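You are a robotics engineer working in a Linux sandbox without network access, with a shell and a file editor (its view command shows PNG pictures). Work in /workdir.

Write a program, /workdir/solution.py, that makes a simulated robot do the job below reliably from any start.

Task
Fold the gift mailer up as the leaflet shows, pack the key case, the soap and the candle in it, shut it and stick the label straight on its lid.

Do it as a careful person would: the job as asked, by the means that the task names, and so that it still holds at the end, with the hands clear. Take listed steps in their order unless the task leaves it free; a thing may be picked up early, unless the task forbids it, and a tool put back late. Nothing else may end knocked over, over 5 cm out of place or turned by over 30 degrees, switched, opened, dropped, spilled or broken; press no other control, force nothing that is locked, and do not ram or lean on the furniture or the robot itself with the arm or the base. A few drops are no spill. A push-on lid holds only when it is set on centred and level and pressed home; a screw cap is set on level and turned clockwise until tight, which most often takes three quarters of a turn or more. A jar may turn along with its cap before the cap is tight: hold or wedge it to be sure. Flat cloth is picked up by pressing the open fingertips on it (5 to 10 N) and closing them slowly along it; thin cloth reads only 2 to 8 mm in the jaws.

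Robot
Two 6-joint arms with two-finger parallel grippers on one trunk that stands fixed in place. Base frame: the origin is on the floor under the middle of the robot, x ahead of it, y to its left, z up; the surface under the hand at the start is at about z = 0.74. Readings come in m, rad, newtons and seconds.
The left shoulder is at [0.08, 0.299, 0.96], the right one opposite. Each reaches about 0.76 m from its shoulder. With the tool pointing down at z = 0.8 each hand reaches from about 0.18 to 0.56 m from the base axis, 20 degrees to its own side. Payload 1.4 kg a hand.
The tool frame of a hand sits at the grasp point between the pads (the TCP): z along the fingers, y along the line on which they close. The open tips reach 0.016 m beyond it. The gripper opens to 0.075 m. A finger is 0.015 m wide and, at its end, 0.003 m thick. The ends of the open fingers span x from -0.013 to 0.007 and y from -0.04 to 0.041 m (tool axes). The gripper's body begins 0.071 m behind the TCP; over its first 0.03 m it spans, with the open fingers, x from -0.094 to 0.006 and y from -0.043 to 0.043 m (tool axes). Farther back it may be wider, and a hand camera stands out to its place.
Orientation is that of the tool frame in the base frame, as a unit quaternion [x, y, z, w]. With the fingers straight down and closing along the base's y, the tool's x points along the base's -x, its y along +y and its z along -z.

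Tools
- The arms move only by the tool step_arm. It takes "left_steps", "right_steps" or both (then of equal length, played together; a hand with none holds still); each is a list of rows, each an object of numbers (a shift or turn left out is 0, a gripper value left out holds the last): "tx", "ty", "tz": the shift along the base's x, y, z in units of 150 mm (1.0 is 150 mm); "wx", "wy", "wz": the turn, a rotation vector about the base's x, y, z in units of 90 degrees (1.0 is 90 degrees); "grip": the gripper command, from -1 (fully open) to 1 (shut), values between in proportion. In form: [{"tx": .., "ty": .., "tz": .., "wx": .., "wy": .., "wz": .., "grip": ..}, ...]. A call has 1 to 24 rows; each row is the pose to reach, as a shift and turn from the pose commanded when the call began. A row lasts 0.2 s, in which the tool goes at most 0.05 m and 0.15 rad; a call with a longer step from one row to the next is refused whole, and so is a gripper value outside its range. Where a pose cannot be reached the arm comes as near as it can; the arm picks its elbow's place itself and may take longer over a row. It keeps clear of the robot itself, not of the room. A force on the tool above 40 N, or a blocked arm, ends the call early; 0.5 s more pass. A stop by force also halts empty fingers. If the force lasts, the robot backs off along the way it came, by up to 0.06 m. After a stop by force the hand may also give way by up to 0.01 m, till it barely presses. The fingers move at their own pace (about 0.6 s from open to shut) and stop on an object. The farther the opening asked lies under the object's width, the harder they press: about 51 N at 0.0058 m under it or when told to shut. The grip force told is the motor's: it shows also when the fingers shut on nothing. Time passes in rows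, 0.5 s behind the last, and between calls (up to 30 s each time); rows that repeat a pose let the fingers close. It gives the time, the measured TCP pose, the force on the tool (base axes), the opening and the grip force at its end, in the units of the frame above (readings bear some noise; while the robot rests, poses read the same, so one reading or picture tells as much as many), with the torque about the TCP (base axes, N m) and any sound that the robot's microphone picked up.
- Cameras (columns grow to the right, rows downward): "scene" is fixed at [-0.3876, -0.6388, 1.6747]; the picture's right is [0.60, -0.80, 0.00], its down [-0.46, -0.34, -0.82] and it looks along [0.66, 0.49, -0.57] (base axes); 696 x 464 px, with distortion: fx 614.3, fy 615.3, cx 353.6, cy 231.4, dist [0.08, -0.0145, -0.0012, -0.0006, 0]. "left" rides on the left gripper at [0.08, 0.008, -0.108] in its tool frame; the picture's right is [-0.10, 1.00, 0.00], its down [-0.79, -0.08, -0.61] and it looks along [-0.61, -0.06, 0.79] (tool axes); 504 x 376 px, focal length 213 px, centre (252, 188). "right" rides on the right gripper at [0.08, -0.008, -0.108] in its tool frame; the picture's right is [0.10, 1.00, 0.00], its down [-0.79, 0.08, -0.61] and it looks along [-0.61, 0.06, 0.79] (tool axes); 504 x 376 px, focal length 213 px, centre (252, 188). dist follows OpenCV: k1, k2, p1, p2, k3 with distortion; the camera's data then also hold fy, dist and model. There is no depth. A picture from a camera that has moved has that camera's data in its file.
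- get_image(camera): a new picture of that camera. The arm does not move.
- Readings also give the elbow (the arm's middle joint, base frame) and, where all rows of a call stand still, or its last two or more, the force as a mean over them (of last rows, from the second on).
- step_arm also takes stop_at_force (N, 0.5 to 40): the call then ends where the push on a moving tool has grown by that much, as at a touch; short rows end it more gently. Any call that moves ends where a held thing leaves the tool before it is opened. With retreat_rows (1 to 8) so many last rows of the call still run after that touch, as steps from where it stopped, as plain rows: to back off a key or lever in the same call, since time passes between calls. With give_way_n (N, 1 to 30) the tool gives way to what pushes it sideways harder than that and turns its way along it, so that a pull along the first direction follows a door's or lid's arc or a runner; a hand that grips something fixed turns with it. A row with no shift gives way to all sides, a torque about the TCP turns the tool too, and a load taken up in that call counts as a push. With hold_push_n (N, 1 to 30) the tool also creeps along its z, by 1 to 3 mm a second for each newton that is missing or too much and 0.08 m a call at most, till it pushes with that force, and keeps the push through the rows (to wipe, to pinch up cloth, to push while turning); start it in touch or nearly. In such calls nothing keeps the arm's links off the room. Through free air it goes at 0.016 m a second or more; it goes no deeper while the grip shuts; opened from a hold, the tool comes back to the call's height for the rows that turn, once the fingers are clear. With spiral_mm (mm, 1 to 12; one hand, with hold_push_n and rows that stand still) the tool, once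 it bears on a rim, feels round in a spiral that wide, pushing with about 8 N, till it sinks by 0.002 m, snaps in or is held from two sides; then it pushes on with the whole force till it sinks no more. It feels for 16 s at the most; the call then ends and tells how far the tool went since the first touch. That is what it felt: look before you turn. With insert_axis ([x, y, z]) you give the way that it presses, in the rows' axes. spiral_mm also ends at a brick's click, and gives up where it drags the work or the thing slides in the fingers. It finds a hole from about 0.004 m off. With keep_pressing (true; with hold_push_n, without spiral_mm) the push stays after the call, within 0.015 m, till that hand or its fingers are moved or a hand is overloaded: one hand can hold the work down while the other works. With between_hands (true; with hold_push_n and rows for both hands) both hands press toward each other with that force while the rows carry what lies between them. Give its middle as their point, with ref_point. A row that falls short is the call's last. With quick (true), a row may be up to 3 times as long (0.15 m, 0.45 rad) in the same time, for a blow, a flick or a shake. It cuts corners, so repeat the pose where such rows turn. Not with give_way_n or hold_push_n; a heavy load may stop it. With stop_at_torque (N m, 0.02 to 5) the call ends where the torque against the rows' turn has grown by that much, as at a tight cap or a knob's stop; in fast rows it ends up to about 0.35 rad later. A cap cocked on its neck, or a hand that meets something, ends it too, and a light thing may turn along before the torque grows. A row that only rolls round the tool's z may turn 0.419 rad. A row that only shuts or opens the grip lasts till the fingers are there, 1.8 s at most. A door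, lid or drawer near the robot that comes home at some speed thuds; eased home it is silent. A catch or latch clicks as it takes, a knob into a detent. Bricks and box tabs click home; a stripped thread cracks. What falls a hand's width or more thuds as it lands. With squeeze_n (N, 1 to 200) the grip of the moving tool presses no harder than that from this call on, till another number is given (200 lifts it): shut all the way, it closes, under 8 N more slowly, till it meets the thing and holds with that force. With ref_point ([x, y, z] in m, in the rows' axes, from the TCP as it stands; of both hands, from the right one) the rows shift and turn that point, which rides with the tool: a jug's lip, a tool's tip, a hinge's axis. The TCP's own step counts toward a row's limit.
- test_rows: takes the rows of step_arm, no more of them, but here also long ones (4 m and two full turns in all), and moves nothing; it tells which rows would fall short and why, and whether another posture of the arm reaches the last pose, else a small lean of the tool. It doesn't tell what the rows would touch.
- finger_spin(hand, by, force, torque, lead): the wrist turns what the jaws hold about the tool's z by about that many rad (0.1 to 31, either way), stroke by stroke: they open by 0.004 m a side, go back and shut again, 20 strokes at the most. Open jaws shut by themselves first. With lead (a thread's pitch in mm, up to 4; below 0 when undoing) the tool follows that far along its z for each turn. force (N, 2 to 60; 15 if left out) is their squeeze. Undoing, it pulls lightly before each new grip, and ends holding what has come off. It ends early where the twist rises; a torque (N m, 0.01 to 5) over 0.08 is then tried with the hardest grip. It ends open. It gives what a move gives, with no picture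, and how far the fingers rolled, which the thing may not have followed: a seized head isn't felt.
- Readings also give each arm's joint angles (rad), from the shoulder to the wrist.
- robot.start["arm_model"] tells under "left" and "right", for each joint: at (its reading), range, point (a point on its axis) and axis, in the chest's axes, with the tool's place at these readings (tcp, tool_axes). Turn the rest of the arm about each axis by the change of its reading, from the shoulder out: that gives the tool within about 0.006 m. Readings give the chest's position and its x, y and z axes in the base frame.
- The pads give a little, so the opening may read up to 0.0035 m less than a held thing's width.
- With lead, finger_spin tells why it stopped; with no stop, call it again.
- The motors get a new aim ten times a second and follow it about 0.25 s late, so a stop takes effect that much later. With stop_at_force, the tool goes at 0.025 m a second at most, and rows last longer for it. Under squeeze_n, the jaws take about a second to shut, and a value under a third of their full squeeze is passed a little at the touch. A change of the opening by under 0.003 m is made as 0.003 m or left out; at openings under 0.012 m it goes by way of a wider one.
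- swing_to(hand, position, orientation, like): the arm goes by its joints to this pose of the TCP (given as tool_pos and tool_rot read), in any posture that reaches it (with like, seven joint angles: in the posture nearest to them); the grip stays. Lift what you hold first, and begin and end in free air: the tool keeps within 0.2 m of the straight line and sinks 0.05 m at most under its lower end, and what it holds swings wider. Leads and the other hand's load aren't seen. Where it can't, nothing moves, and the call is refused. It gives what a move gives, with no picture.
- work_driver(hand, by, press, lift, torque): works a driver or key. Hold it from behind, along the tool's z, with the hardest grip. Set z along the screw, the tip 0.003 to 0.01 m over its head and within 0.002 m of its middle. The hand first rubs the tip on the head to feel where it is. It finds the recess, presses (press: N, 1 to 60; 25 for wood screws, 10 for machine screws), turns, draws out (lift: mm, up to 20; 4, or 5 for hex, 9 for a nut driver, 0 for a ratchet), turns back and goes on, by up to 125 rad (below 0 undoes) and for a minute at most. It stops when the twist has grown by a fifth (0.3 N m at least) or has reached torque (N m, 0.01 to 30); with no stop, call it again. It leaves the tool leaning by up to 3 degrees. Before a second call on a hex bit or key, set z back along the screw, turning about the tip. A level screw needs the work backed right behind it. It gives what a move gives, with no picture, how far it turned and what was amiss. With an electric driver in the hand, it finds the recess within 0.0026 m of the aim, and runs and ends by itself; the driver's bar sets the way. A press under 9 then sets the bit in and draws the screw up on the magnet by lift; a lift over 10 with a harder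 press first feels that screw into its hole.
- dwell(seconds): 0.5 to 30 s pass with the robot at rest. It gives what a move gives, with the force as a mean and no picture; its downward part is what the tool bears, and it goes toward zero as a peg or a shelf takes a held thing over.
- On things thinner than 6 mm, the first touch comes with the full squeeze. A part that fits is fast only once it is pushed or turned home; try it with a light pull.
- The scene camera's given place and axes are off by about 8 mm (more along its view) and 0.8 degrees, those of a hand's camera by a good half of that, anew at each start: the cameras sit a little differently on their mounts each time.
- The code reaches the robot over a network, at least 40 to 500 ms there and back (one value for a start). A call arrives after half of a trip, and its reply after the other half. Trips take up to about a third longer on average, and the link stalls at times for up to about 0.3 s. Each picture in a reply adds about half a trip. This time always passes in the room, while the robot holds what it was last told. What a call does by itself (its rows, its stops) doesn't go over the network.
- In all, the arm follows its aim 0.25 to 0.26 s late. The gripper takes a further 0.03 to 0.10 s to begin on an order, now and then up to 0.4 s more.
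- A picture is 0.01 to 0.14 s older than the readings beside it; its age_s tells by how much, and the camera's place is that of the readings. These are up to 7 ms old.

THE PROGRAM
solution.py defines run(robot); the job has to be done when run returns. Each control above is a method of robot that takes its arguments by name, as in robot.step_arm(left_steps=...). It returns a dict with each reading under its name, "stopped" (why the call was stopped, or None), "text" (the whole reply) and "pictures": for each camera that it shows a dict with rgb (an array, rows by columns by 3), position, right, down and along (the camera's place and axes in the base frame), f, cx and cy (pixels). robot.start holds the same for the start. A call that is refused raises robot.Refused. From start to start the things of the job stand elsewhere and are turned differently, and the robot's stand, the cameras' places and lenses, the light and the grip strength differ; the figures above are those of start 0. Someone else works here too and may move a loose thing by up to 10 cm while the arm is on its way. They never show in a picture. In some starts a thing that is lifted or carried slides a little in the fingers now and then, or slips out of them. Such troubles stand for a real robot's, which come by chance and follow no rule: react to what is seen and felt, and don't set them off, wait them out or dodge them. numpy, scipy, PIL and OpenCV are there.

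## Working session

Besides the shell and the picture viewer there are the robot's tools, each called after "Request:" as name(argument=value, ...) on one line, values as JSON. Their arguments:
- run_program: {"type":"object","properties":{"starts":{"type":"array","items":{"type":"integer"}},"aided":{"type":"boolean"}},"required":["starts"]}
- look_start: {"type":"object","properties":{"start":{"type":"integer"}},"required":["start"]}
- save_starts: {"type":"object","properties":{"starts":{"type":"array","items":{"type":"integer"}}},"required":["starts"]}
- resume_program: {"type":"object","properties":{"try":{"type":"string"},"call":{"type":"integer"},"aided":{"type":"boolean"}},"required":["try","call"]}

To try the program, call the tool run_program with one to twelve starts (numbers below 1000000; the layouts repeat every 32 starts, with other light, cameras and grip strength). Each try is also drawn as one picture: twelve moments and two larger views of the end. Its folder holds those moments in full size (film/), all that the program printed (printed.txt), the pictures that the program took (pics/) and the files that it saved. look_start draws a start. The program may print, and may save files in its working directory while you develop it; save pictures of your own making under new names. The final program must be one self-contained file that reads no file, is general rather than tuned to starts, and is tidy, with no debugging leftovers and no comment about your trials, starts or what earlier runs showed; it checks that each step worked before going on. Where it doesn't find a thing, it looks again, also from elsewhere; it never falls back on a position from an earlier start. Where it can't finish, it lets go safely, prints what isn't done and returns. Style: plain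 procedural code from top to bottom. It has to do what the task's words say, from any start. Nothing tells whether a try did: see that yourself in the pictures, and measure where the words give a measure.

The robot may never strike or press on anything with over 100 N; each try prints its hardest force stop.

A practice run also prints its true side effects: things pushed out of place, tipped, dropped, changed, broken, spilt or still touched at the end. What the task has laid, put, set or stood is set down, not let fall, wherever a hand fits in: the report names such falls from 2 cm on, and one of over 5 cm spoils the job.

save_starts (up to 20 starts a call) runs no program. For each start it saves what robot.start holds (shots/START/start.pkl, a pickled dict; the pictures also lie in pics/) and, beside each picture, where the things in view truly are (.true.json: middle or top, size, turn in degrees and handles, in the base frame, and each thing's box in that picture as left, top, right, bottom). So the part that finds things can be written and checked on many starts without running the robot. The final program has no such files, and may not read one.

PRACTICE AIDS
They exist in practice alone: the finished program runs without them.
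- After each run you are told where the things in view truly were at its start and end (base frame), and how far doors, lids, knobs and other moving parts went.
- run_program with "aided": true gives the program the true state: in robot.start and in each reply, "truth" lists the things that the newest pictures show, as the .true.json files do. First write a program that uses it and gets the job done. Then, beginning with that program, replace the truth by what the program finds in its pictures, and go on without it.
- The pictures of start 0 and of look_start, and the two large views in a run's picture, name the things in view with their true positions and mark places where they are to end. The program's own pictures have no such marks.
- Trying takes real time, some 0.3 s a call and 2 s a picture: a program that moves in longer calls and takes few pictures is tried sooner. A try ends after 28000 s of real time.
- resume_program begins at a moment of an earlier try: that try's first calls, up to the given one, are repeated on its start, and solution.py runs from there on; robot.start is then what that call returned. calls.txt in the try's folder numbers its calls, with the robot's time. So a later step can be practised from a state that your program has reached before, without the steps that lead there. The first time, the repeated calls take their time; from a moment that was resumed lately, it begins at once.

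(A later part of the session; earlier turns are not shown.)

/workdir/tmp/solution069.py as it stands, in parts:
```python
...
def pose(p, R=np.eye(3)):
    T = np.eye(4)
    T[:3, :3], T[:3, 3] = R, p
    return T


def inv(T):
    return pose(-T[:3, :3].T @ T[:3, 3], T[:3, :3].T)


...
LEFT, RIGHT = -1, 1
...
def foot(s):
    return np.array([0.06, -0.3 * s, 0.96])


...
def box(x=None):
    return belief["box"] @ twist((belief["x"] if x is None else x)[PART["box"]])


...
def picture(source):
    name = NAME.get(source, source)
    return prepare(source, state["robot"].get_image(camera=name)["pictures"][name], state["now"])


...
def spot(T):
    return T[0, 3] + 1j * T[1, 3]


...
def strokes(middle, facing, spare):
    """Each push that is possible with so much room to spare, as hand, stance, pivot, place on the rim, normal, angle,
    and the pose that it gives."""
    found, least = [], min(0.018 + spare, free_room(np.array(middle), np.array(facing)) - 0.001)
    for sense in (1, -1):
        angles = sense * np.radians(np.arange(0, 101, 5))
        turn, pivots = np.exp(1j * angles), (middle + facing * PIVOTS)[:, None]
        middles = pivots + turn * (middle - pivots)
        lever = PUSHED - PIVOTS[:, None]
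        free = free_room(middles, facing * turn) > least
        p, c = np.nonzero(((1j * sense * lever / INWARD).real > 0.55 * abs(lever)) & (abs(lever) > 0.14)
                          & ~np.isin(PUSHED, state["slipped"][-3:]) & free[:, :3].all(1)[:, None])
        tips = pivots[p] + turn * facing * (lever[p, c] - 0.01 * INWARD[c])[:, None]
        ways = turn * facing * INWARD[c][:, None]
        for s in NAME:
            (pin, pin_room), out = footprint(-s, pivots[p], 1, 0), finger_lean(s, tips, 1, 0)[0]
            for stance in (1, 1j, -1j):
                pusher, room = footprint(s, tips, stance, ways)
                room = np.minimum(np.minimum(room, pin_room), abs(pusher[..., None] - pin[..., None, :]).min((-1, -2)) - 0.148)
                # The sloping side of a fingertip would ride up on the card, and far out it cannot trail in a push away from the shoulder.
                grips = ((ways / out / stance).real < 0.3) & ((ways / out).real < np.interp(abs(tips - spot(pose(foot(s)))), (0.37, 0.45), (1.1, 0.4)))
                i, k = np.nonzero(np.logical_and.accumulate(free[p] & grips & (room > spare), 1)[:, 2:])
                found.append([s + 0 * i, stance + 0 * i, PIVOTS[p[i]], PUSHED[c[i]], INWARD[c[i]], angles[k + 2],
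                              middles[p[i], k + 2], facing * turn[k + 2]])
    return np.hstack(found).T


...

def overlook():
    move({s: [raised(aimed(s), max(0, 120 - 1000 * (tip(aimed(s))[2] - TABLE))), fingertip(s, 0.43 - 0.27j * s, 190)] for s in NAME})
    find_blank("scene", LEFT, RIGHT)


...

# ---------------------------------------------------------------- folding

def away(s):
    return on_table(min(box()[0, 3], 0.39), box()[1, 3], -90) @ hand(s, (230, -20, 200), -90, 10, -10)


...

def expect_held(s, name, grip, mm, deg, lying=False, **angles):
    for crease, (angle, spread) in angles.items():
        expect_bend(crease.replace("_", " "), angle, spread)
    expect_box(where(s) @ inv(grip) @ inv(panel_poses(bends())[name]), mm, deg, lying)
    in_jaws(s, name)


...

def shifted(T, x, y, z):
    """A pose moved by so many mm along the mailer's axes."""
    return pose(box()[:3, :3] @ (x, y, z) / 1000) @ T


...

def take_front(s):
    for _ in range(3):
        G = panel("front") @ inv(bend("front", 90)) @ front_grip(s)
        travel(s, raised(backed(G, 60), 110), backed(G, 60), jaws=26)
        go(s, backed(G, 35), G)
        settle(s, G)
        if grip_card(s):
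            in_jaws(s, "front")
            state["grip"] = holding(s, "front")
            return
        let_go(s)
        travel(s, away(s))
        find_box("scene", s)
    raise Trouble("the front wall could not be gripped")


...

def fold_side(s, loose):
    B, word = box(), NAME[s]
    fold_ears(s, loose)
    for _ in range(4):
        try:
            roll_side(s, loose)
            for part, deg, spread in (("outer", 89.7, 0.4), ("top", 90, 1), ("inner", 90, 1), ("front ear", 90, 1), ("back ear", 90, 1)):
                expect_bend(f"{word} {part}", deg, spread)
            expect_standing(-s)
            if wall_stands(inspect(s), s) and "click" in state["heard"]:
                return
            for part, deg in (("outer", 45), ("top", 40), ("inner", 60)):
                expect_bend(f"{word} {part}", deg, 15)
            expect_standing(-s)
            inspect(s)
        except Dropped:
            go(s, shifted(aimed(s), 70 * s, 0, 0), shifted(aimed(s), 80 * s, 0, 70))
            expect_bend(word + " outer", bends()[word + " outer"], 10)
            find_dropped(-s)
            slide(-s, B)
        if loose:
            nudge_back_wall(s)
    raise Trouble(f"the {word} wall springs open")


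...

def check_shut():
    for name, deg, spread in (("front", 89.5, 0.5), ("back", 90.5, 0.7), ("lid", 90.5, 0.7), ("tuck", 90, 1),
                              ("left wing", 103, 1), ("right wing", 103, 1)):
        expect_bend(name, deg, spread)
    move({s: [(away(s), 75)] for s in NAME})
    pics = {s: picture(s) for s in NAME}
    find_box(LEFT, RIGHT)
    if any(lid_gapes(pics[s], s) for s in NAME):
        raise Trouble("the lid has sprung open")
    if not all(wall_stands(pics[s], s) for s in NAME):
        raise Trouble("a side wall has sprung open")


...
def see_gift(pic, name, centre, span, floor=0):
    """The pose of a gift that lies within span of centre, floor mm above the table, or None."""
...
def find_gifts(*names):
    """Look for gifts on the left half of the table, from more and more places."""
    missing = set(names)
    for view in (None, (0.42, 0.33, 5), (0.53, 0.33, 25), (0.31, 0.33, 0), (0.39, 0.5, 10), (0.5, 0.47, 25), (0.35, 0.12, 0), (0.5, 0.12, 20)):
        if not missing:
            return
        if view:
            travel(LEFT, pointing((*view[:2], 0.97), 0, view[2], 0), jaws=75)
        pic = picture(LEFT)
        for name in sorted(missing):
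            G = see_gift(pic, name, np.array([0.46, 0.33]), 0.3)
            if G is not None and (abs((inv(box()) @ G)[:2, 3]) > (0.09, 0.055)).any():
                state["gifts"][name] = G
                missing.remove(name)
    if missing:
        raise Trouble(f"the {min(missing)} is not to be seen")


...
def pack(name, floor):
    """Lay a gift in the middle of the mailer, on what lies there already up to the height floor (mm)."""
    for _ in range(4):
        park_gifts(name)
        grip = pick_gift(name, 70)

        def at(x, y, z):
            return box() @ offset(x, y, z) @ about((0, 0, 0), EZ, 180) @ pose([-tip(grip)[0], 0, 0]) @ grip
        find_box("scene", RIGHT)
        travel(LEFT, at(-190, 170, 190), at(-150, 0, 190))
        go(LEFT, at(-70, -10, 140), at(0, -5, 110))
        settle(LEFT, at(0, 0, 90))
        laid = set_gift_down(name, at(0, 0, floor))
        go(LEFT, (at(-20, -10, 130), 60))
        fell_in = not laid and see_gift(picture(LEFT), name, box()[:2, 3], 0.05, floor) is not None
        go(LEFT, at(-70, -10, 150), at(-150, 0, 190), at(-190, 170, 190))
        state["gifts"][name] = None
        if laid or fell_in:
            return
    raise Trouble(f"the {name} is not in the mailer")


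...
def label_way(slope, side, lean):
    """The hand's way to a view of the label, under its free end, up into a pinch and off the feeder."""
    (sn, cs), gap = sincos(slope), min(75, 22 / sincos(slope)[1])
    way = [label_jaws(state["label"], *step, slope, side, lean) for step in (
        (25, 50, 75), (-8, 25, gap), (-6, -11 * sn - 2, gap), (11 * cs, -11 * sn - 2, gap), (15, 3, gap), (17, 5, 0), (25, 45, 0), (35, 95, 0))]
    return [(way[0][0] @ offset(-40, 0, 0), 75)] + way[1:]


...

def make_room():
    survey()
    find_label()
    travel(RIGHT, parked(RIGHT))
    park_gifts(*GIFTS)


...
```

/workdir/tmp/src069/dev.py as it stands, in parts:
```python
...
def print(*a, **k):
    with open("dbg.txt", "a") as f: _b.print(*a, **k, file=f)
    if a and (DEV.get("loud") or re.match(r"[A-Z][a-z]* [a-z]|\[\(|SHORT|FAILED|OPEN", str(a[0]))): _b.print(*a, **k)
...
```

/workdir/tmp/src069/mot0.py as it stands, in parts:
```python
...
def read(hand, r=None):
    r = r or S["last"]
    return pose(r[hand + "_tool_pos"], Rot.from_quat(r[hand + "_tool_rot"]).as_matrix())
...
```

View /workdir/tmp/m.png

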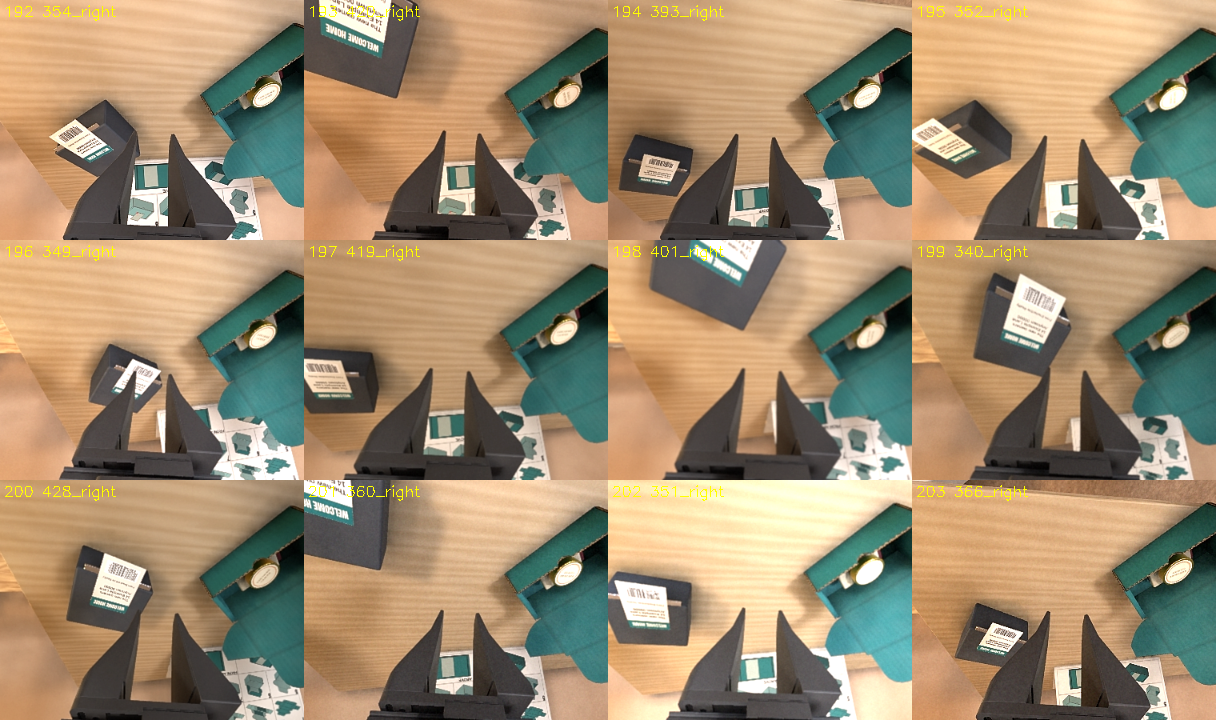

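```bash
cd /workdir; python3 - <<'E'
import sys; sys.path.insert(0,'tools'); from sub import sub
s=open('src/d.py').read().rstrip('\n')+'\n'; open('src/d.py','w').write(s)
sub('d.py','''                grips = ((ways / out / stance).real < 0.3) & ((ways / out).real < np.interp(abs(tips - spot(pose(foot(s)))), (0.37, 0.45), (1.1, 0.4)))
''','''                outward = np.interp(abs(tips - spot(pose(foot(s)))), (0.37, 0.45), (1.1, 0.4))
                grips = ((ways / out / stance).real < 0.3) & ((ways / out).real < outward)
''')
sub('d.py','# ---------------------------------------------------------------- folding\n','# ---------------------------------------------------------------- folding the back and front walls\n')
sub('d.py','''def away(s):
''','''def away(s):
    """A place beside the mailer from which a hand's camera sees all of it."""
''')
sub('d.py','''def expect_held(s, name, grip, mm, deg, lying=False, **angles):
''','''def expect_held(s, name, grip, mm, deg, lying=False, **angles):
    """Believe that the mailer hangs in a hand by this panel, with creases at these (angle, spread)."""
''')
sub('d.py','''def overlook():
''','''def overlook():
    """Raise both hands and find the blank anew."""
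''')
sub('e.py','''

def shifted(T, x, y, z):''','''

# ---------------------------------------------------------------- folding the ears and the side walls

def shifted(T, x, y, z):''')
sub('e.py','''def take_front(s):
''','''def take_front(s):
    """Grip the standing front wall from above."""
''')
sub('e.py','''def fold_side(s, loose):
''','''def fold_side(s, loose):
    """Fold the ears and the double wall of one side, while the other hand holds the front wall."""
''')
sub('f.py','''def check_shut():
''','''def check_shut():
    """Look at the lid and the side walls from both sides."""
''')
sub('g.py','''    for view in (None, (0.42, 0.33, 5), (0.53, 0.33, 25), (0.31, 0.33, 0), (0.39, 0.5, 10), (0.5, 0.47, 25), (0.35, 0.12, 0), (0.5, 0.12, 20)):
''','''    for view in (None, (0.42, 0.33, 5), (0.53, 0.33, 25), (0.31, 0.33, 0), (0.39, 0.5, 10), (0.5, 0.47, 25),
                 (0.35, 0.12, 0), (0.5, 0.12, 20)):
''')
sub('g.py','''        fell_in = not laid and see_gift(picture(LEFT), name, box()[:2, 3], 0.05, floor) is not None
''','''        pic = picture(LEFT); G = see_gift(pic, name, box()[:2, 3], 0.05, floor); print("IN %.2f" % pic["score"], G is not None and np.round(1000 * (inv(box()) @ G)[:2, 3]), end=" ")  #D
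        fell_in = not laid and see_gift(picture(LEFT), name, box()[:2, 3], 0.05, floor) is not None
''')
sub('h.py','''        (25, 50, 75), (-8, 25, gap), (-6, -11 * sn - 2, gap), (11 * cs, -11 * sn - 2, gap), (15, 3, gap), (17, 5, 0), (25, 45, 0), (35, 95, 0))]
''','''        (25, 50, 75), (-8, 25, gap), (-6, -11 * sn - 2, gap), (11 * cs, -11 * sn - 2, gap),
        (15, 3, gap), (17, 5, 0), (25, 45, 0), (35, 95, 0))]
''')
sub('i.py','''def make_room():
''','''def make_room():
    """Find everything, and set the gifts aside where the unfolded blank will not sweep them."""
''')
E
tools/final.sh; tools/b.sh; cat src/p.py; mkdir -p tmp/src070; cp src/*.py tmp/src070/
```

```text
unused top ['_']
lines 1920 longest 140 >140: 0 prints 9 blank3 0
built
_run = run
@guarded
def run(robot):
    _run(Spy(robot))
```

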